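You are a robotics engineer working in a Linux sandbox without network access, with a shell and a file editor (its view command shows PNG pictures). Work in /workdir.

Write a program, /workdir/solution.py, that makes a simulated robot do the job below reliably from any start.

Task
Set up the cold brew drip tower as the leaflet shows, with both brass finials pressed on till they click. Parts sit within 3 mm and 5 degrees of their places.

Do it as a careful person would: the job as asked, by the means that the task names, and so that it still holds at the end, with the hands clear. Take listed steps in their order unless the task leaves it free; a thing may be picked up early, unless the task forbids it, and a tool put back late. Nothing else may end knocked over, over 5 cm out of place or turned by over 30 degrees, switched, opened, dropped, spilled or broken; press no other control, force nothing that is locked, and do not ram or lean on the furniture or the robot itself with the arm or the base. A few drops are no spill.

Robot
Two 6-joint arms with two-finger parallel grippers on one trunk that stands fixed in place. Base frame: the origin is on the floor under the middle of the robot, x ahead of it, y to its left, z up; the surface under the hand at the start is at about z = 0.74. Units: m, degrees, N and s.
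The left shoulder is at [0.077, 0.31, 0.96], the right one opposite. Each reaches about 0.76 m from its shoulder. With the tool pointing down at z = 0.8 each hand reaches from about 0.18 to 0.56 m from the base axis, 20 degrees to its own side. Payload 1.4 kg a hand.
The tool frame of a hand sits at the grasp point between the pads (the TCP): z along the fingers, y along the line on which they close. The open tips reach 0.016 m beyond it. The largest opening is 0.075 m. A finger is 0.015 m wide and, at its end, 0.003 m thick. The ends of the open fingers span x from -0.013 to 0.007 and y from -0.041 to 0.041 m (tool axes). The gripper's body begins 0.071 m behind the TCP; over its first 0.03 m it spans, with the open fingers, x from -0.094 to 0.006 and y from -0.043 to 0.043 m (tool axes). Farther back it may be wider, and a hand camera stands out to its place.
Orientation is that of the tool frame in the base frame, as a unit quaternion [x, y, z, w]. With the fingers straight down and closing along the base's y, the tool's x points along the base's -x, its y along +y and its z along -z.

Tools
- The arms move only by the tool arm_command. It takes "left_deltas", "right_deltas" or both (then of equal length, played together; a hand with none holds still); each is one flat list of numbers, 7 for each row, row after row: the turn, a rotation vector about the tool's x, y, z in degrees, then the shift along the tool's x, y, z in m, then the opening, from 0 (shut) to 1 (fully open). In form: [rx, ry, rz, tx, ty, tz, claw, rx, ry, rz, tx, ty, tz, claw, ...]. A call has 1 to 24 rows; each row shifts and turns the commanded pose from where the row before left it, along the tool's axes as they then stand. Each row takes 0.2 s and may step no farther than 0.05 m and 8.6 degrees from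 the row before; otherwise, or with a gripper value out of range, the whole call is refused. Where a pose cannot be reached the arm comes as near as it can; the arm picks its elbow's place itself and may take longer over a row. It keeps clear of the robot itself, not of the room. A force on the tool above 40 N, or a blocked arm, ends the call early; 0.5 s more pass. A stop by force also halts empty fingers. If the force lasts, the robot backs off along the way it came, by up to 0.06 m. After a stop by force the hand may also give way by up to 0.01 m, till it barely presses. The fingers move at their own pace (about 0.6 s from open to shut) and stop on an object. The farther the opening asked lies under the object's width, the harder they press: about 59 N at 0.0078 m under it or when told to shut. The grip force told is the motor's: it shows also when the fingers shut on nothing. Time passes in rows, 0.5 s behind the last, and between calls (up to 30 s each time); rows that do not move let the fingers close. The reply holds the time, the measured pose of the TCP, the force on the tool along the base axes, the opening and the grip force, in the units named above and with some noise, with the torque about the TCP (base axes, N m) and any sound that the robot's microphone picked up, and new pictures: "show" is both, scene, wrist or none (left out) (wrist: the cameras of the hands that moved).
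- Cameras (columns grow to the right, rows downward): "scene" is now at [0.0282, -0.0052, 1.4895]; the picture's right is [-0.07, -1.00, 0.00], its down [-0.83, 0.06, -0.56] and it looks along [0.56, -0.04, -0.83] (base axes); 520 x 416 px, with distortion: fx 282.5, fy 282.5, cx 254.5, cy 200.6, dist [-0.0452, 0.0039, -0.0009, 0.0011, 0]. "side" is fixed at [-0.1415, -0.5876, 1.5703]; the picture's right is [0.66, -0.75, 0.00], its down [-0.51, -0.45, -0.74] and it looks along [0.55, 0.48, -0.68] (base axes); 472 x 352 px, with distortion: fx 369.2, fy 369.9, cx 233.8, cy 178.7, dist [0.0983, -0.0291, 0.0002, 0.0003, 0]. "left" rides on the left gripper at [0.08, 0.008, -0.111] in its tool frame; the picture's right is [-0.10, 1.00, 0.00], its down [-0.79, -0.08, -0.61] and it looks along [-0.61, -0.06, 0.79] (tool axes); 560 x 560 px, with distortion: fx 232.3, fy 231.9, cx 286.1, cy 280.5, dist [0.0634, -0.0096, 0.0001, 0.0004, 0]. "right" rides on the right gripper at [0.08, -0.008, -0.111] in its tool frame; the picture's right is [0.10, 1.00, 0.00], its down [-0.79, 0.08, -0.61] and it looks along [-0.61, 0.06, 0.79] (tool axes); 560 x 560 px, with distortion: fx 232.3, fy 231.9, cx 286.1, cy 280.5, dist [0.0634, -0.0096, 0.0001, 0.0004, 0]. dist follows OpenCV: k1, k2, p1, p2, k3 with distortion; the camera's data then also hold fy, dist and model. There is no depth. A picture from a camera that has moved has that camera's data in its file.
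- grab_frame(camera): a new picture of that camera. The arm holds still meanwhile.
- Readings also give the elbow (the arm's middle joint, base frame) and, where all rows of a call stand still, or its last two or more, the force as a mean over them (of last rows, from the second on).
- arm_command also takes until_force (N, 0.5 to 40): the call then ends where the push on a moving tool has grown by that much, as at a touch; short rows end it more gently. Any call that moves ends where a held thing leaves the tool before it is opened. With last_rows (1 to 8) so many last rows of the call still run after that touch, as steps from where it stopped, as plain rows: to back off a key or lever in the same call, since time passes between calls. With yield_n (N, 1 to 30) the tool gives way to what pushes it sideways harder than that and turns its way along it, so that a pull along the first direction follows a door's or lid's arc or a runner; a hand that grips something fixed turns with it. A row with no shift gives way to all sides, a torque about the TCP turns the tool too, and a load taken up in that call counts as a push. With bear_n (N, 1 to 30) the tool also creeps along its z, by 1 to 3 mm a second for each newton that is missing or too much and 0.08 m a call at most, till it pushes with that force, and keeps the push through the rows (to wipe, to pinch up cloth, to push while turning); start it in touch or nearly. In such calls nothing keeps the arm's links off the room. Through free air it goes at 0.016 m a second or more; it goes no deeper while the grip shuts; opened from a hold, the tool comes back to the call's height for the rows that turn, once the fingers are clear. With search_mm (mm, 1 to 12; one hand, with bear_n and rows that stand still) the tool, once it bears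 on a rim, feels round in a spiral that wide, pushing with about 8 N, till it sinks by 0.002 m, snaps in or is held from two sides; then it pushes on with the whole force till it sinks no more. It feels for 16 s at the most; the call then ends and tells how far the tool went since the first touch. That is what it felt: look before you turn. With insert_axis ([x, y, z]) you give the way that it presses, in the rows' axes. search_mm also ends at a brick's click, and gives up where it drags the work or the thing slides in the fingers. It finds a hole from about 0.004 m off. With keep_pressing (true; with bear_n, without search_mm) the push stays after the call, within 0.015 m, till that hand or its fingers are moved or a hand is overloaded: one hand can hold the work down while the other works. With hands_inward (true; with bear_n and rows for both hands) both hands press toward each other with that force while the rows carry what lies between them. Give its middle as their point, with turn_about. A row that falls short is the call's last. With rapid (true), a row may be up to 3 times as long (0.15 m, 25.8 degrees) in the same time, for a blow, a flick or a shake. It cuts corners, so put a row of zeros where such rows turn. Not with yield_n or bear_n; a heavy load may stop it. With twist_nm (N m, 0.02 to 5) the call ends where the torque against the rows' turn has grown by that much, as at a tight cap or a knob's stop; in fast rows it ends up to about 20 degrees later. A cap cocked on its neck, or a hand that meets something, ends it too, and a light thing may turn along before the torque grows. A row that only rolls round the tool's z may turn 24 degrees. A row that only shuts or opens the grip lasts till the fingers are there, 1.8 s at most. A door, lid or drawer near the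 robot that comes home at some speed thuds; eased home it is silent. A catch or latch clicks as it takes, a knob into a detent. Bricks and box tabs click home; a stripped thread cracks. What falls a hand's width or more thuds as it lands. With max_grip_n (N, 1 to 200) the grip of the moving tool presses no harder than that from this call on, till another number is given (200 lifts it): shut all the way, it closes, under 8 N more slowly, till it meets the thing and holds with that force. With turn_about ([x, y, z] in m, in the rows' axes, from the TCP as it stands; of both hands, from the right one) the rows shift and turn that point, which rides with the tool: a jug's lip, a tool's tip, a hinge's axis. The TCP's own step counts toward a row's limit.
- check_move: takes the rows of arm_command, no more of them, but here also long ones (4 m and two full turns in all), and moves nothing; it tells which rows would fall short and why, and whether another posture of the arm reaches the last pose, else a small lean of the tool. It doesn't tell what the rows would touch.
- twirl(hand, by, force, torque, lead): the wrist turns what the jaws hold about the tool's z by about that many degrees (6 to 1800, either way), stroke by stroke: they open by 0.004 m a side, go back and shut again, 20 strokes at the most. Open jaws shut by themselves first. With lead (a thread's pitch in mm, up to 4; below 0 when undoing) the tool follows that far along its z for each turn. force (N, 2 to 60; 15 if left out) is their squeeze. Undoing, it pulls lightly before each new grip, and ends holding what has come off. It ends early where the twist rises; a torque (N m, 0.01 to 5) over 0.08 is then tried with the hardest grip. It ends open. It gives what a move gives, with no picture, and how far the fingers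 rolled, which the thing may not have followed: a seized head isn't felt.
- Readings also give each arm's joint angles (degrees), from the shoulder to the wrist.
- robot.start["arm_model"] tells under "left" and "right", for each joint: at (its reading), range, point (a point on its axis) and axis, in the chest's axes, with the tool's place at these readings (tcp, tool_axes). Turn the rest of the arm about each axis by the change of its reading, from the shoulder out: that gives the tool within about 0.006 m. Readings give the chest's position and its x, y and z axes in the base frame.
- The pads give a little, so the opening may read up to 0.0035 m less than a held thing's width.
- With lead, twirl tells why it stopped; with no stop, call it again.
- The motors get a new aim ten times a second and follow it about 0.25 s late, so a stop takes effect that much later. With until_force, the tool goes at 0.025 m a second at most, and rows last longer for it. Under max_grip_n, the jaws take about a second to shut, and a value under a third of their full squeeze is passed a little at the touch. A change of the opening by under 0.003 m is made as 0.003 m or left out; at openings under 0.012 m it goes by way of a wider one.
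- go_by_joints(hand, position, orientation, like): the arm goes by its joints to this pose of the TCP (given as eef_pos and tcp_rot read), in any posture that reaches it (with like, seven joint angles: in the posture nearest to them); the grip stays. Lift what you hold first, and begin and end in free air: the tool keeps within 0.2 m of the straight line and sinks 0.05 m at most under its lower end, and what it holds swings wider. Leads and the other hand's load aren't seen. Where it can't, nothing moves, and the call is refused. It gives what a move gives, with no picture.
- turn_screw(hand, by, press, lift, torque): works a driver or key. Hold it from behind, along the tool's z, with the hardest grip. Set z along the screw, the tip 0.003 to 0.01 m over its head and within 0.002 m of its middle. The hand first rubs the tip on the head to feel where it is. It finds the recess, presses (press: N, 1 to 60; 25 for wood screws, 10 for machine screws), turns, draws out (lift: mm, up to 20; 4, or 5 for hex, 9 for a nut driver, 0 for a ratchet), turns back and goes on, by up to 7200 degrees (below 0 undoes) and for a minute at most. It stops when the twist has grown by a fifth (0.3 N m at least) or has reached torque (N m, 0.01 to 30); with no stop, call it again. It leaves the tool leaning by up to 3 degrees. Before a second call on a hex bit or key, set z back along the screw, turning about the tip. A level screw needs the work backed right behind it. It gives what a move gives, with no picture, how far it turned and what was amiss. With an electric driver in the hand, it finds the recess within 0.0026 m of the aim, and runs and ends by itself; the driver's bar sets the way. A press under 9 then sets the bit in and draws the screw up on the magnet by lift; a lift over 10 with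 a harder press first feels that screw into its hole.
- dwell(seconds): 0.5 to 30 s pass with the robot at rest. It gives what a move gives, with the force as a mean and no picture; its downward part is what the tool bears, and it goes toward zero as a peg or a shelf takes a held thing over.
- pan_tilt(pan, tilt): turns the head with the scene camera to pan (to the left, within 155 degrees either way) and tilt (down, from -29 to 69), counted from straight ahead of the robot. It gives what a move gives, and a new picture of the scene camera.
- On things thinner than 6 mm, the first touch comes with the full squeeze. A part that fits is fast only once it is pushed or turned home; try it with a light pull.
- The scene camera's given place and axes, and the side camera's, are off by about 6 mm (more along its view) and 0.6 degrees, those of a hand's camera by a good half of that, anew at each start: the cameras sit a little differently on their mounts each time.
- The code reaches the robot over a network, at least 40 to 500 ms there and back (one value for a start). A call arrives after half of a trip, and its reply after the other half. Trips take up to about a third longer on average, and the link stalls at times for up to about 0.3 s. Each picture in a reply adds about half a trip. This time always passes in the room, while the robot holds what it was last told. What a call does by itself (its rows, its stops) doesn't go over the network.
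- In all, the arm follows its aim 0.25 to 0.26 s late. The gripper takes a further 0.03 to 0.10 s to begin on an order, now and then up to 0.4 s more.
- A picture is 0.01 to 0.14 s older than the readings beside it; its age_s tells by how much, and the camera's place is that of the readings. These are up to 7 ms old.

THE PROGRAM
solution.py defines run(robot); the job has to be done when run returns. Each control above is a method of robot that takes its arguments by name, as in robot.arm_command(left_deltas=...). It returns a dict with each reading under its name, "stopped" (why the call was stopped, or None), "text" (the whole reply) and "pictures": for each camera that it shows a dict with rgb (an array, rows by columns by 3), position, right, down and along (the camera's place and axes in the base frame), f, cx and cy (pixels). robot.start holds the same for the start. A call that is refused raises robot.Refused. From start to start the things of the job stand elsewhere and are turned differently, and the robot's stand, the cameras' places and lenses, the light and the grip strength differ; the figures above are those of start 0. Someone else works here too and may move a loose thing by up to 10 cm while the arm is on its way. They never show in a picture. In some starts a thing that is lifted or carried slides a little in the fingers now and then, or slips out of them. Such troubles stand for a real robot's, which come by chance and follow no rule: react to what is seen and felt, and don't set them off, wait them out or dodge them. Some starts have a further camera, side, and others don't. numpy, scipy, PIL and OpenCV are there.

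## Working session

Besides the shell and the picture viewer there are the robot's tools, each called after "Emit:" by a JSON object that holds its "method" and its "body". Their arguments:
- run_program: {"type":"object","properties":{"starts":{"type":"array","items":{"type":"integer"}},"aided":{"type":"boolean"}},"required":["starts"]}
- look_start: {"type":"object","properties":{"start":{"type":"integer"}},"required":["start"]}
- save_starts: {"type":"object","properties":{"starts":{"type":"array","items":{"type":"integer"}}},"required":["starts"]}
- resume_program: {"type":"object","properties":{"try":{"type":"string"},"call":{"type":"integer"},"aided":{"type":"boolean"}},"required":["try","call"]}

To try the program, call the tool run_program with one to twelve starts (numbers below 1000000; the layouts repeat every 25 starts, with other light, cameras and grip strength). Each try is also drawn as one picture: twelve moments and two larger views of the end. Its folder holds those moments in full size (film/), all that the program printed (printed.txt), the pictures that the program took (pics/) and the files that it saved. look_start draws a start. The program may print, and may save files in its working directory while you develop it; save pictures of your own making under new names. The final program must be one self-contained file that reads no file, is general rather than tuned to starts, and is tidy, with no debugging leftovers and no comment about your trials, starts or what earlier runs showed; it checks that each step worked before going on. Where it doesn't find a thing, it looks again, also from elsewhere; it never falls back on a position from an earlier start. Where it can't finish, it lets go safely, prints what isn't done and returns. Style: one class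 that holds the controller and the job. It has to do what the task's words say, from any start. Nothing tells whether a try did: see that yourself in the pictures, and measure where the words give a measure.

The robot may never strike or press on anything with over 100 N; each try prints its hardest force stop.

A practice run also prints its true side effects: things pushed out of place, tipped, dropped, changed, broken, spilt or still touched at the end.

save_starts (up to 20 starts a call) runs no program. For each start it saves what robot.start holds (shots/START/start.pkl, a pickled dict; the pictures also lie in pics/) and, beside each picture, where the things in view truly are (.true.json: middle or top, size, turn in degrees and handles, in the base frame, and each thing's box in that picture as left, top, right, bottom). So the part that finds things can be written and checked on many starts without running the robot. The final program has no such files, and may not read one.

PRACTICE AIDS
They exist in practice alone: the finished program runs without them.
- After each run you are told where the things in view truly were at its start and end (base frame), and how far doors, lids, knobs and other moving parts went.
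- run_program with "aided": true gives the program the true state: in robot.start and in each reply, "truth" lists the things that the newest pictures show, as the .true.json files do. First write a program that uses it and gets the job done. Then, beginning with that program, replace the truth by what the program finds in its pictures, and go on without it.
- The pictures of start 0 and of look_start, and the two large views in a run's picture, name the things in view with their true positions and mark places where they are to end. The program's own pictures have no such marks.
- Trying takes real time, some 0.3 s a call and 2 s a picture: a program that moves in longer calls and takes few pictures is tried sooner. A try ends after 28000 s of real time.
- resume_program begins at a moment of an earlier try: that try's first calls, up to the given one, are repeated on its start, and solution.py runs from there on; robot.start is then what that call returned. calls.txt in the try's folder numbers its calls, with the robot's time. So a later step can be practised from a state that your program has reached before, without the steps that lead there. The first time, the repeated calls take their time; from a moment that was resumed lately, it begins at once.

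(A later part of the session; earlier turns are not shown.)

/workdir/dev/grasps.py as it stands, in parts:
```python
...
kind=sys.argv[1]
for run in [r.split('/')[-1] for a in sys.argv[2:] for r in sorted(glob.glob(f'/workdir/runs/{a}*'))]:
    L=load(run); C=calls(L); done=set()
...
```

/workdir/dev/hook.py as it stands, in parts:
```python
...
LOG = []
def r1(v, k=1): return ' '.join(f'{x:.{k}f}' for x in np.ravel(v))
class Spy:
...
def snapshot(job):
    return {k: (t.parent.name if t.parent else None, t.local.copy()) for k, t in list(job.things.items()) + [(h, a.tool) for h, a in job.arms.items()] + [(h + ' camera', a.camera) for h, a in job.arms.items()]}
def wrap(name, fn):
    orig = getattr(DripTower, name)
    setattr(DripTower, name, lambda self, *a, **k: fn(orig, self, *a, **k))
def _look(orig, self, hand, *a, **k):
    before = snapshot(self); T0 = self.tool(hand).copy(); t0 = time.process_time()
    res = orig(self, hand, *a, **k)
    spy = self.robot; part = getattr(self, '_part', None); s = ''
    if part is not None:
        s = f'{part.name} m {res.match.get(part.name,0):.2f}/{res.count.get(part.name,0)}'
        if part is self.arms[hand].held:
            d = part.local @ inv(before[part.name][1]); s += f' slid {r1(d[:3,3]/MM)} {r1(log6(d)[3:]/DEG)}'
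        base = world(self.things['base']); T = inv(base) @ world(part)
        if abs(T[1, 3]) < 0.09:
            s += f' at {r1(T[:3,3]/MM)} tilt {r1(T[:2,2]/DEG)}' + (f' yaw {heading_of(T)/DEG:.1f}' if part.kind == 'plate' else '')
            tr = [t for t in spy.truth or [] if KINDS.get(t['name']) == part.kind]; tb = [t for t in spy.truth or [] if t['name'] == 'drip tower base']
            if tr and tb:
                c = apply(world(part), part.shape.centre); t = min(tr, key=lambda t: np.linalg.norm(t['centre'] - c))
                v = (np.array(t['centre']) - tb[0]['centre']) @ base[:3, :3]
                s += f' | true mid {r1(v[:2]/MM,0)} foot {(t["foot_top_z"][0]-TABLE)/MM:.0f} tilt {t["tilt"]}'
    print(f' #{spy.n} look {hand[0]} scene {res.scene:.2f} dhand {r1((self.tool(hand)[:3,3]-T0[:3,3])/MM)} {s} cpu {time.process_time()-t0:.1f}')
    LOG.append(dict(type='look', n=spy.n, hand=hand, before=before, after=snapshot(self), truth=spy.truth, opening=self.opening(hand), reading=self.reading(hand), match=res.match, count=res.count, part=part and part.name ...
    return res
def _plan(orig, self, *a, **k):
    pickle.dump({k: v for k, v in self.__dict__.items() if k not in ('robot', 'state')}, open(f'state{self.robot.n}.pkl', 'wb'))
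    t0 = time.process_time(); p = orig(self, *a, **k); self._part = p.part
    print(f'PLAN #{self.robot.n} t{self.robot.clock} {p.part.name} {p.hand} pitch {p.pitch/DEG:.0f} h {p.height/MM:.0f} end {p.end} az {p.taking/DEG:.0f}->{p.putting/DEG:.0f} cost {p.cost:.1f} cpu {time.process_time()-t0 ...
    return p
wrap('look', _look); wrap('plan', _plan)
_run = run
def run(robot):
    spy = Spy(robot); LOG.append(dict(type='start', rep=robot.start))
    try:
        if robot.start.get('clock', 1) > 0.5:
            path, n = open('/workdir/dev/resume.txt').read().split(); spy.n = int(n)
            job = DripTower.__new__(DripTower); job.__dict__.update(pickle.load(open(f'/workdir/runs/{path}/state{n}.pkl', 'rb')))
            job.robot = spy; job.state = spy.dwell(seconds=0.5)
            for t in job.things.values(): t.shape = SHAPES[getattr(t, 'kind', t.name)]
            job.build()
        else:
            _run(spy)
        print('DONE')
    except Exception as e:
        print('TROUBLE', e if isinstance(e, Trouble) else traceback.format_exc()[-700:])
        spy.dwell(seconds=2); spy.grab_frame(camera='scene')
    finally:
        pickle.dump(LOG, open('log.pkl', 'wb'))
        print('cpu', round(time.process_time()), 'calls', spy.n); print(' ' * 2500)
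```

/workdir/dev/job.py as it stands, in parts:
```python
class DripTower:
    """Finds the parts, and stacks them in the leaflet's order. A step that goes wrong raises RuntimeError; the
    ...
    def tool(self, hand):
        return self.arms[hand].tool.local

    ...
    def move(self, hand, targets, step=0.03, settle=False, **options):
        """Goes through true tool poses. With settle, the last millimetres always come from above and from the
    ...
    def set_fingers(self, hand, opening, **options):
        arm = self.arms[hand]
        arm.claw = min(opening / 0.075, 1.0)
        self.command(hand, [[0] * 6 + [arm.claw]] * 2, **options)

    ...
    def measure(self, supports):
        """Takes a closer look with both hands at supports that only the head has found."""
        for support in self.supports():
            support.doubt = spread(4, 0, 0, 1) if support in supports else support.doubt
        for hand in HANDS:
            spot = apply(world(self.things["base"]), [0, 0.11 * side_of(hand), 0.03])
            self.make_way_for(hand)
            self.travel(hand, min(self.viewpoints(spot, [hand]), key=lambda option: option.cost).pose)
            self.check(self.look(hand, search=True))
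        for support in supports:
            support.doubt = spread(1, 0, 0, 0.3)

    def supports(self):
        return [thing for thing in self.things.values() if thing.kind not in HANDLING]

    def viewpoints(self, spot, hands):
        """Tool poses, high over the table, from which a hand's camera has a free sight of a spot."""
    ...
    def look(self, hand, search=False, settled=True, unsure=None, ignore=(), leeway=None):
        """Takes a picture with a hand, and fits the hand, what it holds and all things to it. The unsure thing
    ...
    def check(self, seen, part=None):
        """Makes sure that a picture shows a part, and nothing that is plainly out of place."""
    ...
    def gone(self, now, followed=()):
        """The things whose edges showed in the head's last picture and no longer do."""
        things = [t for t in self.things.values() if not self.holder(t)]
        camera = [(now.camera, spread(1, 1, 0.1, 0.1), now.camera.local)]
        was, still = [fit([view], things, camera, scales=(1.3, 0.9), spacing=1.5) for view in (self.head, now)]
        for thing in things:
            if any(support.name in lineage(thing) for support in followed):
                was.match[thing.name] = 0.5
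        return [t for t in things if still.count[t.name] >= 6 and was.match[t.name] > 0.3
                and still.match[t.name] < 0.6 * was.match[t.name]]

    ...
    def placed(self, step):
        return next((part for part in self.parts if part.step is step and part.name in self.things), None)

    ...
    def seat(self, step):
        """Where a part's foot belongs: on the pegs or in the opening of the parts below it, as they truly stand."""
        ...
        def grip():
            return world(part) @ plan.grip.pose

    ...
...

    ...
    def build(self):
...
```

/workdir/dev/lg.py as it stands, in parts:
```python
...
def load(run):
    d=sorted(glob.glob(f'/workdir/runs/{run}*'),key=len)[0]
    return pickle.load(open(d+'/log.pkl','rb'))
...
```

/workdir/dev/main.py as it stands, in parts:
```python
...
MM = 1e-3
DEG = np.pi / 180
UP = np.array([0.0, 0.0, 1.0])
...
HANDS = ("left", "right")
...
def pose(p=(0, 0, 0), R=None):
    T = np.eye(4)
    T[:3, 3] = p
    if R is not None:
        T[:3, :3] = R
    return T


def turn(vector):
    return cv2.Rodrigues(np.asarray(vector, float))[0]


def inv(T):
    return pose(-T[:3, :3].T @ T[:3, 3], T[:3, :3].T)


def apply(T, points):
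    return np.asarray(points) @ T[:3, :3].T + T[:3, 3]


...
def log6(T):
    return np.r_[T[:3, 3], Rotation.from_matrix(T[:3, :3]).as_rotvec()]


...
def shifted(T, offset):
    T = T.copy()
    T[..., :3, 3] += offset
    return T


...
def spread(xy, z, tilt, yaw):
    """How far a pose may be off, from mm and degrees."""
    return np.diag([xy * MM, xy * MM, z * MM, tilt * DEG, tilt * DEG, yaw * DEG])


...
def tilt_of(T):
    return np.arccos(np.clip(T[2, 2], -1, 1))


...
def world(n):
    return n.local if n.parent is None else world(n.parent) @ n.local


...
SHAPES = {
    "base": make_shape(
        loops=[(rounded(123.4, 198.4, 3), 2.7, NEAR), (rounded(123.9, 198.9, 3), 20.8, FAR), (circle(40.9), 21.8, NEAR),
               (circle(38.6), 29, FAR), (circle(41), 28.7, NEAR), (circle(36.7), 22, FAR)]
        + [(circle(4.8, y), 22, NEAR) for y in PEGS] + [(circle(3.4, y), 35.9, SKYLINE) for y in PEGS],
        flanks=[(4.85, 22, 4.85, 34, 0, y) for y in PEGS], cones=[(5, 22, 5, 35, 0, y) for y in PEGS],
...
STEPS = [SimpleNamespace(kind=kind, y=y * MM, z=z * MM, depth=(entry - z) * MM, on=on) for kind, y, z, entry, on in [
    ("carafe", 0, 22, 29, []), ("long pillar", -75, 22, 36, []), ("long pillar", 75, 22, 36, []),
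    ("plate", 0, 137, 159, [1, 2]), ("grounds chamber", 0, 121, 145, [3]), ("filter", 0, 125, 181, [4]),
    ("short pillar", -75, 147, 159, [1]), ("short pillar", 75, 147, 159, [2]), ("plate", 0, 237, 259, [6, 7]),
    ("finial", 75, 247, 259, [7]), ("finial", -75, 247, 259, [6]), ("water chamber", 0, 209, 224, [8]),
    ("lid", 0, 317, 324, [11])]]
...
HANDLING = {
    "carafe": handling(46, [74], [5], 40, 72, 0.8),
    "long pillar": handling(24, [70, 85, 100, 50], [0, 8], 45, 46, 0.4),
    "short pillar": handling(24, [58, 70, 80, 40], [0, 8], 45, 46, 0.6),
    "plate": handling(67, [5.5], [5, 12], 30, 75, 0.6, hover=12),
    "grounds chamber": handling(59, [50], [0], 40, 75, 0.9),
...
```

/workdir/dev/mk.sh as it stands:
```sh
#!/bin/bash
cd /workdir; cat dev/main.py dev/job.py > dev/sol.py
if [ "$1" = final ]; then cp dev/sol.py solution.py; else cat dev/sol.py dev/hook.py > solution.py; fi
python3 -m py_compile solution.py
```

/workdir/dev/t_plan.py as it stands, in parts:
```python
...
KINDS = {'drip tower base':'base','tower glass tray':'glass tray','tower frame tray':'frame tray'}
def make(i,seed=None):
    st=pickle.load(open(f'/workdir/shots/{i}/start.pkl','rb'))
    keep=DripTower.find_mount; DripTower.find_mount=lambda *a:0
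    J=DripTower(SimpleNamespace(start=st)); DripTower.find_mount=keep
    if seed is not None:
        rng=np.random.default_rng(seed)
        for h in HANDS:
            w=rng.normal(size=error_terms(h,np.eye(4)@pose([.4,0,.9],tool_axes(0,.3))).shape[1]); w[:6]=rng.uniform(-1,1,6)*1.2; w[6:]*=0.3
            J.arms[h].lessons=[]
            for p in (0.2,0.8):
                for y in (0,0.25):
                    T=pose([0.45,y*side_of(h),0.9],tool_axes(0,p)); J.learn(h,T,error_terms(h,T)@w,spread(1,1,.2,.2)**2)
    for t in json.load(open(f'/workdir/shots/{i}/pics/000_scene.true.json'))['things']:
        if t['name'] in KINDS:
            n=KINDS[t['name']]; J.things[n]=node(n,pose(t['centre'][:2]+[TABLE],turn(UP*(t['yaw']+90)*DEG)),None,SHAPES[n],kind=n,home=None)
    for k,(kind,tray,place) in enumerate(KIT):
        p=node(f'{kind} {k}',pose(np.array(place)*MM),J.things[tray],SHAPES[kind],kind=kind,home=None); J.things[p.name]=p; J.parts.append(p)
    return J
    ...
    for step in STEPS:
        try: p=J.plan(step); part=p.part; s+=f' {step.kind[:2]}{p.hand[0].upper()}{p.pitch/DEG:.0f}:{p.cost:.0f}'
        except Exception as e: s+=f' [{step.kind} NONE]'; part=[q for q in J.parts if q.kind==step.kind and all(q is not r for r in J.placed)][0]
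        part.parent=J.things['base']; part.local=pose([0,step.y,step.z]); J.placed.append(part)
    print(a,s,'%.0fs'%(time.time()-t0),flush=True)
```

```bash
        """Lines the held part up over its place by sight, lowers it, and lets go once it is seen to be down."""
        arm = self.arms[hand]
        part, how, depth = arm.held, HANDLING[arm.held.kind], place.depth
        pressed = part.kind == "finial" and place.step is not None

        def over(height):
            return shifted(world(place) @ spin, height * UP) @ inv(part.local)

        def offset(**options):
            """How far the part is to the side of its place, and how high over it."""
            seen = self.watch(hand, **options)
            if place.step and not (seen.good and self.shows(seen, part)):
                raise RuntimeError(f"the {part.kind} is not seen over its seat")
            off = (world(part) - world(place))[:3, 3]
            return np.hypot(*off[:2]), off[2]

        def eased(height, share):
            """The pose at a height that makes good only a share of the sideways error, lest it overshoots."""
            goal = over(height)
            T = between(self.tool(hand), goal, share)
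            return shifted(T, ((goal @ part.local)[2, 3] - (T @ part.local)[2, 3]) * UP)

        def line_up():
            for share in (1.0, 0.7, 0.7, 0.7):
                if place.step:
                    place.local = self.seat(place.step).local
                self.move(hand, [eased(depth + 0.005, share)], 0.008, settle=True)
                aside, height = offset()
                if aside < (0.0008 if depth else 0.004) and askew(world(part), world(place)) < 1.2 * DEG:
                    break
            return height

        def lower(height):
            """Goes down in short steps; returns whether the part got to its place."""
            floor, lag = 0.0025 * pressed, 0.0
            while height > floor + 0.002 and lag < 0.004:
                goal = max(min(height, depth + 0.002) - 0.006 + np.clip(lag, 0, 0.003), floor + 0.0008)
                self.move(hand, [eased(goal, 0.5)], 0.003, until_force=15)
                aside, height = offset(settled=False)
                lag = max(0.6 * lag + height - goal, 0) + 0.0005 * (goal < floor + 0.001)
                if aside > 0.004:
                    break
            return height < floor + 0.0035

        arm.misses += 1
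        self.travel(hand, over(how.hover + depth))
        self.check(self.watch(hand))
        sunk = depth + 0.005 - (world(part) - world(place))[2, 3]
        if sunk > 0:
            self.move(hand, [shifted(self.tool(hand), sunk * UP)], 0.008)
        if self.room(hand, [over(0), over(depth)]) < 0 or min(self.clearance([over(0)], how.width, part)) < -0.002:
            raise RuntimeError(f"the {part.kind} has slid too far in the fingers")
        for _ in range(6):
            if lower(line_up()):
                break
            self.move(hand, [eased(depth + 0.008, 0.5)], 0.004)
            offset(settled=False)
        else:
            raise RuntimeError(f"the {part.kind} does not go down onto its place")
        if pressed and not any(self.press(hand, part, world(place)) for _ in range(3)):
            raise RuntimeError("the finial does not click")
        self.let_go(hand)
        self.settle(part, place)
        self.move(hand, [waiting(part.kind, self.tool(hand))], 0.01)
        self.check(self.look(hand, settled=False), part)

    def settle(self, part, place):
        """Notes that a part now stands at a place."""
        step = place.step
        local = pose([0, step.y, step.z]) if step else place.local
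        part.parent, part.step, part.local, part.home = place.parent, step, local, local if place.depth else None
        part.doubt = spread(HANDLING[part.kind].play, 0.15, 0.15, 0.3) if place.depth else spread(2, 2, 2, 0.3)

    def press(self, hand, part, seat):
        """Pushes a held finial straight down, harder step by step, and returns whether it snapped. The arm is
        soft, so each joint is aimed ahead by what it will give; the camera keeps the pillar from being pushed
        aside."""
        arm = self.arms[hand]
        swaying = [other.name for other in self.parts if other.step and other.step.z > 0.14]
        gap = seat[:3, 3] - world(part)[:3, 3]
        true, aim, last = shifted(self.tool(hand), gap), self.reading(hand), arm.last
        rest, drift = shifted(aim, gap), np.zeros(3)

        def push(force):
            nonlocal aim
            goal = leaning(hand, true, -force * UP) @ inv(true) @ shifted(rest, -drift)
            path = [between(aim, goal, share) for share in (0, 0.25, 0.5, 0.75, 1, 1, 1)]
            aim = goal
            return self.command(hand, [self.row(hand, a, b) for a, b in zip(path, path[1:])])

        def snapped():
            return "snap" in self.heard or "click" in self.heard

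        self.heard = ""
        for force in range(6, 35, 4):
            if push(force):
                aim = self.reading(hand)
                break
            if snapped():
                break
            arm.tool.local = true
            self.look(hand, settled=False, ignore=swaying, leeway=spread(1.5, 0.7, 0.8, 0.8))
            aside = np.r_[(world(part) - seat)[:2, 3], 0]
            if np.linalg.norm(aside) > 0.006:
                break
            drift += 0.6 * aside
        drift /= 2
        push(force / 2)
        drift[:] = 0
        arm.last = last
        push(0)
        if not snapped():
            self.watch(hand, settled=False)
        return snapped()

    def advance(self, step):
        """Moves one part: to the step's seat if it can, else to where it can be taken better."""
        if not any(arm.held for arm in self.arms.values()):
            self.take(self.plan(step))
        hand = next(hand for hand in HANDS if self.arms[hand].held)
        arm, seat, place = self.arms[hand], self.seat(step), None
        if arm.held.kind == step.kind and arm.misses < 2 and not self.in_the_way(step.kind, seat):
            place, spin, _ = self.choose(hand, arm.held, inv(arm.held.local), [seat])
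        if place is None:
            place, spin, _ = self.choose(hand, arm.held, inv(arm.held.local), self.rests(arm.held))
        if place is None:
            raise RuntimeError(f"there is no place to set the {arm.held.kind} down")
        self.make_way_for(hand)
        self.put(hand, place, spin)
        if place.step:
            self.tried = []

    def withdraw(self):
        """After trouble: notes a part that has left the fingers, and lifts the hands straight up."""
        for hand, arm in self.arms.items():
            if arm.held and self.opening(hand) < 0.004:
                part, arm.held = arm.held, None
                attach(part, None)
                self.lose(part)
            if not arm.parked:
                T = self.tool(hand)
                self.move(hand, [self.raised(hand, T, max(T[2, 3] - TABLE + 0.04, 0.18))], 0.01)

    def give_up(self):
        """Sets down what is still held, as gently as it can, and moves the hands clear."""
        for hand, arm in self.arms.items():
            if arm.held:
                floor = self.surface(world(arm.held)[:3, 3], -UP, arm.held)
                height = apply(world(arm.held), arm.held.shape.skin)[:, 2].min() - floor[2]
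                self.move(hand, [shifted(self.tool(hand), -height * UP)], 0.005, until_force=12)
                self.let_go(hand)
        self.withdraw()
        for hand in HANDS:
            self.park(hand)

    def build(self):
        troubles = 0
        for _ in range(3 * len(STEPS)):
            try:
                if troubles:
                    self.withdraw()
                if self.things:
                    self.review()
                else:
                    self.survey()
                    continue
                if not self.open_steps():
                    return
                self.advance(self.open_steps()[0])
                troubles = 0
            except (RuntimeError, self.robot.Refused) as trouble:
                print("Trouble:", trouble)
                troubles += 1
                if troubles > 5:
                    break
        print("Not done:", ", ".join(step.kind for step in STEPS if not self.placed(step)))
        self.give_up()


def run(robot):
    DripTower(robot).build()
E
python3 - <<'E'
s=open('/workdir/dev/main.py').read()
def rep(a,b,cnt=1):
    global s
    assert s.count(a)>=1,a
    s=s.replace(a,b,cnt)
rep('''def spread(xy''','''def waypoints(A, B):
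    """Poses about 15 mm or 6 degrees apart, from A to B."""
    twist = log6(inv(A) @ B)
    count = int(np.linalg.norm(twist * [1, 1, 1, 0.15, 0.15, 0.15]) / 0.015) + 2
    return [A @ exp6(twist * share) for share in np.linspace(0, 1, count)]


def spread(xy''')
rep('''def node(name, local, parent=None, shape=None, **more):
    return SimpleNamespace(name=name,''','''def node(name, local, parent=None, shape=None, **more):
    """A frame in a tree of frames."""
    return SimpleNamespace(name=name,''')
i=s.index('KIT = ['); j=s.index("# The leaflet's steps")
s=s[:i]+'''KIT = [(kind, tray + " tray", pose(np.array(place) * MM)) for kind, tray, place in [
    ("long pillar", "frame", (115, 90, 4)), ("long pillar", "frame", (115, 30, 4)),
    ("short pillar", "frame", (115, -30, 4)), ("short pillar", "frame", (115, -90, 4)),
    ("plate", "frame", (-95, 0, 16)), ("plate", "frame", (20, 0, 16)), ("carafe", "glass", (75, -45, 4)),
    ("grounds chamber", "glass", (-20, 80, 4)), ("filter", "glass", (-20, -5, 4)),
    ("water chamber", "glass", (75, 75, 6)), ("lid", "glass", (-20, -88, 4)), ("finial", "glass", (-95, 40, 4)),
    ("finial", "glass", (-95, -40, 4))]]

'''+s[j:]
rep('blockers=None, scales=(3, 2, 1.3, 0.9)):','blockers=None, scales=(3, 2, 1.3, 0.9), spacing=3.0):')
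rep('blockers or things, 3.0)]','blockers or things, spacing)]')
rep('''    return np.exp(-np.sum((A[:3, 3] - B[:3, 3]) ** 2) / 0.15 ** 2 - np.sum((A[:3, :3] - B[:3, :3]) ** 2) / 0.7 ** 2)''',
'''    return np.exp(-np.sum(((A - B) / [0.7, 0.7, 0.7, 0.15]) ** 2, axis=(-2, -1)))''')
rep('''# ---------------------------------------------------------------- the arms''','''def blank_edges(view, groups):
    """Leaves the edges that are accounted for out of a view."""
    for samples in groups:
        for uv in samples.uv[samples.match > 0.4]:
            cv2.circle(view.free, uv.round().astype(int).tolist(), 2, 0, -1)
    view.responses.clear()


def changes(before, now, most=14):
    """Rays from a fixed camera to the spots where its picture has changed most."""
    ratio = np.log(cv2.GaussianBlur(now.image, (0, 0), 1) + 30) - np.log(cv2.GaussianBlur(before.image, (0, 0), 1) + 30)
    change = np.linalg.norm(ratio - cv2.GaussianBlur(ratio, (0, 0), 8), axis=2)
    change = cv2.GaussianBlur(change, (0, 0), 2) / np.median(change)
    grid = np.dstack(np.meshgrid(*[np.arange(n, dtype=np.float32) for n in now.size]))
    matrix = np.array([[now.focal[0], 0, now.middle[0]], [0, now.focal[1], now.middle[1]], [0, 0, 1]])
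    flat = cv2.undistortPoints(grid.reshape(-1, 1, 2), matrix, now.dist).reshape(grid.shape)
    rays = np.dstack([flat, np.ones(change.shape)]) @ now.camera.local[:3, :3].T
    eye = now.camera.local[:3, 3]
    ground = eye + rays * ((TABLE - eye[2]) / rays[..., 2:].clip(None, -0.01))
    change[(abs(ground[..., 0] - 0.5) > 0.3) | (abs(ground[..., 1]) > 0.58)] = 0
    found = []
    while len(found) < most and change.max() > 3:
        row, column = np.unravel_index(change.argmax(), change.shape)
        found.append(rays[row, column])
        cv2.circle(change, (int(column), int(row)), 11, 0, -1)
    return found


def lying_about(kind, floors):
    """The ways in which a part may stand or lie near spots, each as a pose with its leeway."""
    found = []
    for floor, stance in product(floors, stances(kind)):
        upright = abs(stance[2, 2]) > 0.99
        headings = range(0, 180, 30) if kind == "plate" else [0] if upright else range(0, 360, 30)
        found += [(resting(kind, stance, floor + 0.002 * UP, heading * DEG), spread(20, 4, 4, 12 * (len(headings) > 1)))
                  for heading in headings]
    return found


def search(views, probe, candidates, blockers):
    """Tries a shape at and around candidate poses, and returns the best fit to the pictures."""
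    rough = []
    for T, leeway in candidates:
        centre = apply(T, probe.shape.centre)
        if all(usable(view, pixels(view, apply(inv(world(view.camera)), centre)), masked=False)[0] for view in views):
            probe.local = T
            rough += guesses(views, [probe], probe, adjoint(inv(T) @ pose(centre)) @ leeway, tries=1000, keep=1)
    best = SimpleNamespace(worth=0)
    for _, T in sorted(rough, key=lambda guess: -guess[0])[:16]:
        probe.local = T
        result = fit(views, [probe], [(probe, spread(8, 8, 8, 8), T)], blockers + [probe], spacing=2.0)
        if result.worth > best.worth:
            best, best.local = result, probe.local
    return best


# ---------------------------------------------------------------- the arms''')
i=s.index('def usable('); j=s.index('def mask_own_gripper')
s=s[:i]+'''def inside(view, uv):
    return (uv[..., 0] > 3) & (uv[..., 0] < view.size[0] - 4) & (uv[..., 1] > 3) & (uv[..., 1] < view.size[1] - 4)


def usable(view, uv):
    """Whether pixels lie in the picture and clear of the robot, and their whole-number places."""
    within = inside(view, uv)
    whole = np.where(within[..., None], uv, 0).round().astype(int)
    return within & (view.free[whole[..., 1], whole[..., 0]] > 0), whole


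'''+s[j:]
rep('usable(view, pixels(view, apply(inv(world(view.camera)), centre)), masked=False)[0]','inside(view, pixels(view, apply(inv(world(view.camera)), centre)))')
open('/workdir/dev/main.py','w').write(s)
E
```

```text
(no output)
```

```bash
cd /workdir; python3 - <<'E'
s=open('dev/job.py').read()
def rep(a,b,cnt=1):
    global s
    assert s.count(a)>=1,a
    s=s.replace(a,b,cnt)
rep('''        for support in self.supports():
            support.doubt = spread(4, 0, 0, 1) if support in supports else support.doubt
''','''        for support in supports:
            support.doubt = spread(4, 0, 0, 1)
''')
rep('''            self.check(self.look(hand, search=True))
        for support''','''            self.look(hand, search=True)
        for support''')
rep('''    def supports(self):
        return [thing for thing in self.things.values() if thing.kind not in HANDLING]

''','')
rep('scales=(1.3, 0.9), spacing=1.5)','scales=(2, 1.3, 0.9), spacing=1.5)')
open('dev/job.py','w').write(s)
s=open('dev/hook.py').read()
i=s.index('def _plan(')
s=s[:i]+'''def _plan(orig, self, *a, **k):
    t0 = time.process_time(); p = orig(self, *a, **k); self._part = p.part
    az = lambda T: np.arctan2(-T[0, 1], T[1, 1]) / DEG
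    print(f'PLAN #{self.robot.n} t{self.robot.clock} {p.part.name} {p.hand} pitch {p.grip.pitch/DEG:.0f} at {r1(p.grip.point/MM,0)} az {az(p.trip[0]):.0f}->{az(p.trip[1]):.0f} to {r1(p.trip[1][:3,3]/MM,0)} cost {p.cost:.1f} cpu {time.process_time()-t0:.1f}')
    return p
def _review(orig, self):
    self.head.responses.clear()
    pickle.dump({k: v for k, v in self.__dict__.items() if k not in ('robot', 'state')}, open(f'state{self.robot.n}.pkl', 'wb'))
    print(f'REVIEW #{self.robot.n} lost {[p.name for p in self.lost]}')
    return orig(self)
def _gone(orig, self, now, *a):
    r = orig(self, now, *a)
    LOG.append(dict(type='head', n=self.robot.n, snap=snapshot(self), camera=now.camera.local.copy(), truth=self.robot.truth))
    if r: print(f'GONE #{self.robot.n}', [t.name for t in r])
    return r
def _admit(orig, self, part, T):
    orig(self, part, T); c = apply(T, part.shape.centre)
    tr = [t for t in self.robot.truth or [] if KINDS.get(t['name']) == part.kind]
    t = min(tr, key=lambda t: np.linalg.norm(t['centre'] - c)) if tr else None
    print(f'FOUND #{self.robot.n} {part.name} at {r1(c/MM,0)} tilt {tilt_of(T)/DEG:.0f} top toward {np.arctan2(T[1,2],T[0,2])/DEG:.0f} seated {part.step is not None} | true {t and (t["centre"], t["tilt"], t["yaw"])}')
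def _put(orig, self, hand, place, spin):
    if place.step is None: print(f'REST #{self.robot.n} {r1(world(place)[:3,3]/MM,0)} tilt {tilt_of(world(place))/DEG:.0f} cost {place.cost}')
    part = self.arms[hand].held
    for item in list(SABOTAGE):
        if item['kind'] == part.kind:
            SABOTAGE.remove(item); T = self.tool(hand)
            goal = shifted(T, np.array(item['by']) * MM) @ pose(R=turn(np.array(item.get('turn', (0, 0, 0))) * DEG))
            self.move(hand, [shifted(T, max(item['by'][2], 0) * MM * UP), goal], 0.02); self.set_fingers(hand, 0.075); self.robot.dwell(seconds=1); self.set_fingers(hand, 0, max_grip_n=200)
            print(f'DROPPED #{self.robot.n}', item); raise RuntimeError('test drop')
    return orig(self, hand, place, spin)
_search = search
def search(*a):
    t0 = time.process_time(); r = _search(*a); print(f'  search {len(a[2])} candidates worth {r.worth:.2f} cpu {time.process_time()-t0:.0f}', r1(r.local[:3, 3] / MM, 0) if r.worth else ''); return r
for _n in ('look', 'plan', 'review', 'gone', 'admit', 'put'): wrap(_n, globals()['_' + _n])
SABOTAGE = []
_run = run
def run(robot):
    spy = Spy(robot); LOG.append(dict(type='start', rep=robot.start))
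    if os.path.exists('/workdir/dev/sabotage.py'):
        env = dict(start=robot.start); exec(open('/workdir/dev/sabotage.py').read(), env); SABOTAGE[:] = env['items']
    try:
        if robot.start.get('clock', 1) > 0.5:
            path, n = open('/workdir/dev/resume.txt').read().split(); spy.n = int(n)
            job = DripTower.__new__(DripTower); job.__dict__.update(pickle.load(open(f'/workdir/runs/{path}/state{n}.pkl', 'rb')))
            job.robot = spy; job.state = spy.dwell(seconds=0.5)
            for t in list(job.things.values()) + job.parts: t.shape = SHAPES[t.kind]
            for t in job.parts: t.step = t.step and STEPS[STEPS.index(t.step)]
            job.build()
        else:
            _run(spy)
        print('END')
    except Exception as e:
        print('CRASH', traceback.format_exc()[-900:])
        spy.dwell(seconds=2); spy.grab_frame(camera='scene')
    finally:
        pickle.dump(LOG, open('log.pkl', 'wb'))
        print('cpu', round(time.process_time()), 'calls', spy.n); print(' ' * 2500)
'''
s=s.replace("""        if abs(T[1, 3]) < 0.09:""","""        if abs(T[1, 3]) < 0.09 and part.name in self.things:""").replace("if part is self.arms[hand].held:","if part is self.arms[hand].held and part.name in before:")
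open('dev/hook.py','w').write(s)
s=open('dev/t_plan.py').read()
s=s.replace("pose(np.array(place)*MM),J.things[tray],SHAPES[kind],kind=kind,home=None)","place,J.things[tray],SHAPES[kind],kind=kind,home=None,step=None)")
s=s.replace("{p.pitch/DEG:.0f}","{p.grip.pitch/DEG:.0f}").replace("if q.kind==step.kind and all(q is not r for r in J.placed)]","if q.kind==step.kind and q.step is None]").replace("except Exception as e","except RuntimeError as e")
s=s.replace("part.parent=J.things['base']; part.local=pose([0,step.y,step.z]); J.placed.append(part)","J.settle(part,J.seat(step))")
s=s.replace("part=p.part; s+=","part=p.part; s+='!'*bool(np.linalg.norm((p.trip[1]@p.trip[4]-world(J.seat(step)))[:2,3])>0.003); s+=")
open('dev/t_plan.py','w').write(s)
E
dev/mk.sh; (python3 dev/t_plan.py 0 1 2 3 4 5 6 7 8 9 10 11 12 > v/p1.txt &  python3 dev/t_plan.py 13 14 15 16 17 18 19 20 21 22 23 24 > v/p2.txt; wait); cat v/p1.txt v/p2.txt
```

```text
0  caR40:0 loL45:1 loL50:0 plL28:4 grR40:0 fiR40:2 shL45:0 shL45:0 plL28:4 fiR40:7 fiR35:8 waR50:0 liR40:0 21s
1  caR40:0 loL50:1 loL50:0 plL30:7 grR40:0 fiR40:2 shL50:1 shL45:0 plR25:15 fiR45:6 fiR45:6 waR50:0 liR40:0 27s
2  caR40:0 loL45:1 loL50:0 plL28:3 grR40:0 fiR45:2 shL45:0 shL45:0 plL32:4 fiL45:11 fiR45:6 waR55:0 liR55:7 19s
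3  caR40:0 loL45:1 loL50:0 plL28:5 grR40:0 fiR40:2 shL50:0 shL45:0 plL35:10 fiR45:6 fiR40:6 waR50:0 liR40:0 20s
4  caR40:0 loL45:1 loL50:0 plL28:3 grR40:0 fiR45:2 shL45:0 shL45:0 plL28:3 fiL45:11 fiR45:6 waR55:1 liR55:9 18s
5  caR40:0 loL45:1 loL50:0 plL28:4 grR40:0 fiR40:2 shL45:0 shL45:0 plL28:4 fiR40:7 fiR40:7 waR50:0 liR45:1 15s
6  caR40:0 loL45:1 loL50:0 plL30:3 grR40:0 fiR45:2 shL45:0 shL45:0 plL28:3 fiL45:11 fiR45:6 waR55:0 liR55:7 17s
7  caR40:0 loL45:1 loL50:0 plL28:4 grR40:0 fiR40:2 shL45:0 shL45:0 plL35:4 fiR45:6 fiR45:6 waR50:0 liR50:1 15s
8  caR40:0 loL50:1 loL50:0 plL30:3 grR40:0 fiR40:2 shL45:0 shL45:0 plL28:3 fiL45:11 fiR45:6 waR55:0 liR55:7 18s
9  caR40:0 loL45:1 loL50:0 plL28:6 grR40:0 fiR40:2 shL50:0 shL45:0 plL38:13 fiR45:6 fiR45:6 waR50:0 liR40:0 15s
10  caR40:0 loL45:1 loL50:0 plL28:5 grR40:0 fiR40:2 shL45:0 shL45:0 plL28:5 fiR35:7 fiR35:8 waR50:0 liR40:0 16s
11  caR40:0 loL45:1 loL50:0 plL28:6 grR40:0 fiR40:2 shL45:0 shL45:0 plR18:15 fiR30:10 fiR25:11 waR50:0 liR40:0 16s
12  caR40:0 loL45:1 loL50:0 plL28:4 grR40:0 fiR40:2 shL45:0 shL45:0 plL35:4 fiR45:6 fiR45:6 waR50:0 liR45:1 14s
13  caR40:0 loL45:1 loL50:0 plL28:4 grR40:0 fiR45:2 shL45:0 shL45:0 plL35:5 fiR50:11 fiR45:6 waR55:0 liR55:7 23s
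14  caR40:0 loL45:1 loL50:0 plL28:4 grR45:1 fiR40:2 shL45:0 shL45:0 plL35:5 fiR45:6 fiR45:6 waR50:0 liR50:1 22s
15  caR40:0 loL55:2 loL50:0 plR35:11 grR40:0 fiR40:2 shL60:4 shL45:0 plR25:12 fiR45:6 fiR45:6 waR50:0 liR40:0 21s
16  caR40:0 loL45:0 loL50:0 plL25:7 grR40:0 fiR40:2 shL50:0 shL45:0 plR15:15 fiR40:8 fiR35:11 waR50:0 liR40:0 19s
17  caR40:0 loL45:1 loL50:0 plL30:4 grR40:0 fiR40:2 shL50:0 shL45:0 plR25:14 fiR45:6 fiR45:6 waR50:0 liR45:1 17s
18  caR40:0 loL50:1 loL50:0 plL35:6 grR40:0 fiR40:2 shL55:1 shL45:0 plR25:13 fiR45:6 fiR40:7 waR50:0 liR40:0 17s
19  caR40:0 loL45:1 loL50:0 plL28:3 grR40:0 fiR40:2 shL45:0 shL45:0 plL32:4 fiR45:6 fiR45:6 waR50:0 liR45:1 15s
20  caR40:0 loL45:1 loL50:0 plL28:6 grR40:0 fiR40:2 shL50:0 shL45:0 plL35:11 fiR40:6 fiR35:7 waR50:0 liR40:0 15s
21  caR40:0 loL45:1 loL50:0 plL28:4 grR40:0 fiR40:2 shL45:0 shL45:0 plL35:5 fiR45:6 fiR45:6 waR50:0 liR45:1 15s
22  caR40:0 loL45:1 loL50:0 plL28:4 grR40:0 fiR40:2 shL45:0 shL45:0 plL30:4 fiR45:6 fiR45:6 waR50:0 liR45:1 15s
23  caR40:0 loL45:1 loL50:0 plL28:5 grR40:0 fiR40:2 shL45:0 shL45:0 plL28:5 fiR40:7 fiR40:7 waR50:0 liR40:0 15s
24  caR40:0 loL50:1 loL50:0 plL30:6 grR40:0 fiR40:2 shL55:1 shL45:0 plR25:13 fiR45:6 fiR45:6 waR50:0 liR40:0 19s
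```

```bash
cd /workdir; (python3 dev/t_plan.py 16:1 16:2 16:3 16:4 11:1 11:2 11:3 9:1 > v/p1.txt &  python3 dev/t_plan.py 15:1 15:2 15:3 24:1 24:2 4:1 4:2 13:3 > v/p2.txt; wait); cat v/p1.txt v/p2.txt; rm -f dev/sabotage.py; dev/mk.sh
```

```text
16:1  caR40:0 loL45:0 loL50:0 plL25:7 grR40:0 fiR40:2 shL50:0 shL45:0 plR10:17 fiR40:7 fiR35:11 waR50:0 liR40:0 16s
16:2  caR40:0 loL45:0 loL50:0 plL25:7 grR40:0 fiR40:2 shL50:0 shL45:0 plR15:15 fiR40:7 fiR35:11 waR50:0 liR40:0 15s
16:3  caR40:0 loL45:0 loL50:0 plL25:7 grR40:0 fiR40:2 shL50:0 shL45:0 plR12:16 fiR40:8 fiR35:11 waR50:0 liR40:0 16s
16:4  caR40:0 loL45:0 loL50:0 plL25:7 grR40:0 fiR40:2 shL50:0 shL45:0 plR15:15 fiR40:7 fiR35:11 waR50:0 liR40:0 15s
11:1  caR40:0 loL45:1 loL50:0 plL28:6 grR40:0 fiR40:2 shL45:0 shL45:0 plR12:18 fiR35:9 fiR25:11 waR50:0 liR40:0 17s
11:2  caR40:0 loL45:1 loL50:0 plL28:6 grR40:0 fiR40:2 shL45:0 shL45:0 plR18:15 fiR35:9 fiR25:11 waR50:0 liR40:0 17s
11:3  caR40:0 loL45:1 loL50:0 plL28:6 grR40:0 fiR40:2 shL45:0 shL45:0 plR15:16 fiR35:9 fiR25:11 waR50:0 liR40:0 17s
9:1  caR40:0 loL50:1 loL50:0 plL28:6 grR40:0 fiR40:2 shL50:0 shL45:0 plL38:14 fiR45:6 fiR45:6 waR50:0 liR40:0 19s
15:1  caR40:0 loL55:2 loL50:0 plR35:11 grR40:0 fiR40:2 shL60:4 shL45:0 plR25:12 fiR45:6 fiR45:6 waR50:0 liR40:0 19s
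15:2  caR40:0 loL55:2 loL50:0 plR35:11 grR40:0 fiR40:2 shL60:3 shL45:0 plR25:12 fiR45:6 fiR45:6 waR50:0 liR40:0 20s
15:3  caR40:0 loL55:2 loL50:0 plR35:11 grR40:0 fiR40:2 shL60:3 shL45:0 plR25:12 fiR45:6 fiR45:6 waR50:0 liR40:0 19s
24:1  caR40:0 loL50:1 loL50:0 plL30:6 grR40:0 fiR40:2 shL55:1 shL45:0 plR25:13 fiR45:6 fiR45:6 waR50:0 liR40:0 20s
24:2  caR40:0 loL50:1 loL50:0 plL30:6 grR40:0 fiR40:2 shL50:1 shL45:0 plR25:13 fiR45:6 fiR45:6 waR50:0 liR40:0 20s
4:1  caR40:0 loL45:1 loL50:0 plL28:3 grR40:0 fiR45:2 shL45:0 shL45:0 plL28:3 fiL45:11 fiR45:6 waR55:1 liR55:10 19s
4:2  caR40:0 loL45:1 loL50:0 plL28:3 grR40:0 fiR45:2 shL45:0 shL45:0 plL28:3 fiL45:11 fiR45:6 waR55:1 liR55:9 17s
13:3  caR40:0 loL45:1 loL50:0 plL28:4 grR40:0 fiR45:2 shL45:0 shL45:0 plL35:5 fiR50:11 fiR45:6 waR55:0 liR55:7 15s
```

Emit:
{"method": "run_program", "body": {"starts": [26,42], "aided": true}}

```text
start 26: the program ran to its end; ended at 864 s after 476 calls; force stops 0; side effects: none; picture: runs/018_start26/film.png
truly, at the start (base frame, m): drip tower base middle [0.477, -0.085, 0.758], turned -81.0 degrees; long pillar middle [0.559, 0.266, 0.812], turned -95.0 degrees; long pillar middle [0.554, 0.206, 0.812], turned -95.0 degrees; holder plate middle [0.342, 0.196, 0.761], turned -95.0 degrees; short pillar middle [0.548, 0.146, 0.8], turned -95.0 degrees; short pillar middle [0.543, 0.087, 0.8], turned -95.0 degrees; holder plate middle [0.456, 0.185, 0.761], turned -95.0 degrees; small carafe middle [0.545, -0.388, 0.786], turned -90.0 degrees; grounds chamber middle [0.451, -0.262, 0.774], turned -90.0 degrees; stem filter middle [0.45, -0.347, 0.783], turned -90.0 degrees; water chamber middle [0.546, -0.268, 0.803], turned -90.0 degrees; chamber lid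 middle [0.45, -0.43, 0.76], turned -90.0 degrees; brass finial middle [0.376, -0.301, 0.758], turned -90.0 degrees; brass finial middle [0.375, -0.381, 0.758], turned -90.0 degrees; tower frame tray middle [0.437, 0.187, 0.748], turned -95.0 degrees; tower glass tray middle [0.47, -0.342, 0.762], turned -90.0 degrees
truly, at the end (base frame, m): drip tower base middle [0.477, -0.085, 0.758], turned -81.0 degrees; long pillar middle [0.489, -0.158, 0.83], turned -141.0 degrees; long pillar middle [0.466, -0.011, 0.83], turned -130.0 degrees; holder plate middle [0.477, -0.084, 0.982], turned -81.0 degrees; short pillar middle [0.489, -0.158, 0.943], turned -126.0 degrees; short pillar middle [0.466, -0.011, 0.943], turned -111.0 degrees; holder plate middle [0.477, -0.084, 0.882], turned -81.0 degrees; small carafe middle [0.478, -0.084, 0.804], turned -51.0 degrees; grounds chamber middle [0.478, -0.084, 0.891], turned -66.0 degrees; stem filter middle [0.477, -0.083, 0.904], turned -50.0 degrees; water chamber middle [0.477, -0.084, 1.006], turned -69.0 degrees; chamber lid middle [0.476, -0.083, 1.072], turned -45.0 degrees; brass finial middle [0.489, -0.158, 1.002], turned -60.0 degrees; brass finial middle [0.466, -0.011, 1.002], turned -36.0 degrees; tower glass tray middle [0.47, -0.342, 0.762], turned -90.0 degrees; tower frame tray middle [0.436, 0.187, 0.748], turned -95.0 degrees

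start 42: the program ran to its end; ended at 638 s after 426 calls; force stops 0; side effects: none; picture: runs/018_start42/film.png
truly, at the start (base frame, m): drip tower base middle [0.491, -0.085, 0.758], turned -97.0 degrees; long pillar middle [0.609, 0.264, 0.812], turned -91.0 degrees; long pillar middle [0.608, 0.204, 0.812], turned -91.0 degrees; holder plate middle [0.397, 0.179, 0.761], turned -91.0 degrees; short pillar middle [0.606, 0.144, 0.8], turned -91.0 degrees; short pillar middle [0.605, 0.084, 0.8], turned -91.0 degrees; holder plate middle [0.512, 0.176, 0.761], turned -91.0 degrees; small carafe middle [0.59, -0.387, 0.786], turned -89.0 degrees; grounds chamber middle [0.492, -0.264, 0.774], turned -89.0 degrees; stem filter middle [0.494, -0.349, 0.783], turned -89.0 degrees; water chamber middle [0.588, -0.267, 0.803], turned -89.0 degrees; chamber lid middle [0.496, -0.432, 0.76], turned -89.0 degrees; brass finial middle [0.418, -0.306, 0.758], turned -89.0 degrees; brass finial middle [0.42, -0.386, 0.758], turned -89.0 degrees; tower glass tray middle [0.514, -0.344, 0.762], turned -89.0 degrees; tower frame tray middle [0.492, 0.177, 0.748], turned -91.0 degrees
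truly, at the end (base frame, m): drip tower base middle [0.491, -0.085, 0.758], turned -97.0 degrees; long pillar middle [0.5, -0.011, 0.83], turned -127.0 degrees; long pillar middle [0.482, -0.16, 0.83], turned -135.0 degrees; holder plate middle [0.491, -0.085, 0.982], turned -97.0 degrees; short pillar middle [0.481, -0.16, 0.943], turned -125.0 degrees; short pillar middle [0.5, -0.011, 0.943], turned -105.0 degrees; holder plate middle [0.491, -0.085, 0.882], turned -97.0 degrees; small carafe middle [0.491, -0.085, 0.804], turned -54.0 degrees; grounds chamber middle [0.492, -0.085, 0.891], turned -72.0 degrees; stem filter middle [0.493, -0.085, 0.904], turned -57.0 degrees; water chamber middle [0.491, -0.085, 1.006], turned -66.0 degrees; chamber lid middle [0.49, -0.086, 1.072], turned -49.0 degrees; brass finial middle [0.481, -0.16, 1.002], turned -75.0 degrees; brass finial middle [0.5, -0.011, 1.002], turned -42.0 degrees; tower glass tray middle [0.514, -0.343, 0.762], turned -89.0 degrees; tower frame tray middle [0.492, 0.177, 0.748], turned -91.0 degrees
```

```bash
cd /workdir; cat > dev/sumry.py <<'E'
import sys; sys.path.insert(0,'/workdir/dev')
from lg import *
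def events(L):
    prev=None; out=[]
    for l in L:
        if l['type']=='look' and l['part'] in l['after'] and l['after'][l['part']][0] in HANDS:
            p=l['part']; T=l['after'][p][1]
            if prev and prev[0]==p:
                d=T@inv(prev[1]); e=log6(d)
                if np.linalg.norm(e[:3])>0.002 or np.linalg.norm(e[3:])>2*DEG: out.append(f"#{l['n']} {p} slid {e[:3]/MM} {e[3:]/DEG}")
            prev=p,T
        elif l['type']=='look': prev=None
    return out
for run in [r.split('/')[-1] for a in sys.argv[1:] for r in sorted(glob.glob(f'/workdir/runs/{a}*'))]:
    txt=[l for l in open(f'/workdir/runs/{run}/printed.txt').read().split('\n') if l.strip()]
    plans=[(i,l.split()) for i,l in enumerate(txt) if l.startswith('PLAN')]; s=''
    for (i,w),(j,_) in zip(plans,plans[1:]+[(len(txt),0)]):
        h='L' if 'left' in w else 'R'; s+=f" {w[3][:2]}{h}{w[w.index('pitch')+1]}:{sum(' look ' in l for l in txt[i:j])}"
    print(run,s,'snaps',sum('snap' in l for l in txt))
    last=''
    for l in txt:
        if l.startswith('  #') or l.startswith(' #'): last=l.split()[0]
        if l.startswith('  search') or not l.startswith((' ','PLAN','REVIEW','END','cpu')): print('    ',last if l.startswith('Tr') else '',l[:200])
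        elif 'out of reach' in l: print('    ',l[:30],l[l.index('out of reach'):][:140])
    try:
        for e in events(load(run))[:8]: print('     ',e)
    except FileNotFoundError: print('     no log')
E
python3 dev/sumry.py 018
```

```text
018_start26  caR40:12 loL50:11 loL50:11 plL30:11 grR40:14 fiR40:19 shL50:13 shL45:11 plR25:12 fiR45:10 fiR45:11 fiR30:14 waR50:13 liR40:9 snaps 2
     #350 Trouble: the finial is not where it should be
        search 146 candidates worth 0.62 cpu 2 377 -348 744
        search 29 candidates worth 0.26 cpu 1 425 -122 757
        search 16 candidates worth 0.10 cpu 1 451 -586 764
        search 16 candidates worth 0.36 cpu 1 428 -37 946
      FOUND #376 finial 11 at 376 -347 758 tilt 6 top toward 142 seated False | true ([0.369, -0.352, 0.758], 0, -88.0)
      #88 long pillar 1 slid [-2.3  0.1 -1.6] [ 0. -1. -0.]
      #89 long pillar 1 slid [ 8.4 -0.1  7.1] [-0.2  1.   0.2]
      #117 plate 5 slid [ 0.4 -0.1  0.3] [-0.4 -2.1 -0.3]
      #294 plate 4 slid [0.5 0.  0.5] [ 0.1 -2.4  0.4]
018_start42  caR40:10 loL45:10 loL50:10 plL30:13 grR40:12 fiR40:20 shL50:10 shL45:10 plR28:12 fiR45:11 fiR45:13 waR50:11 liR45:10 snaps 2
```

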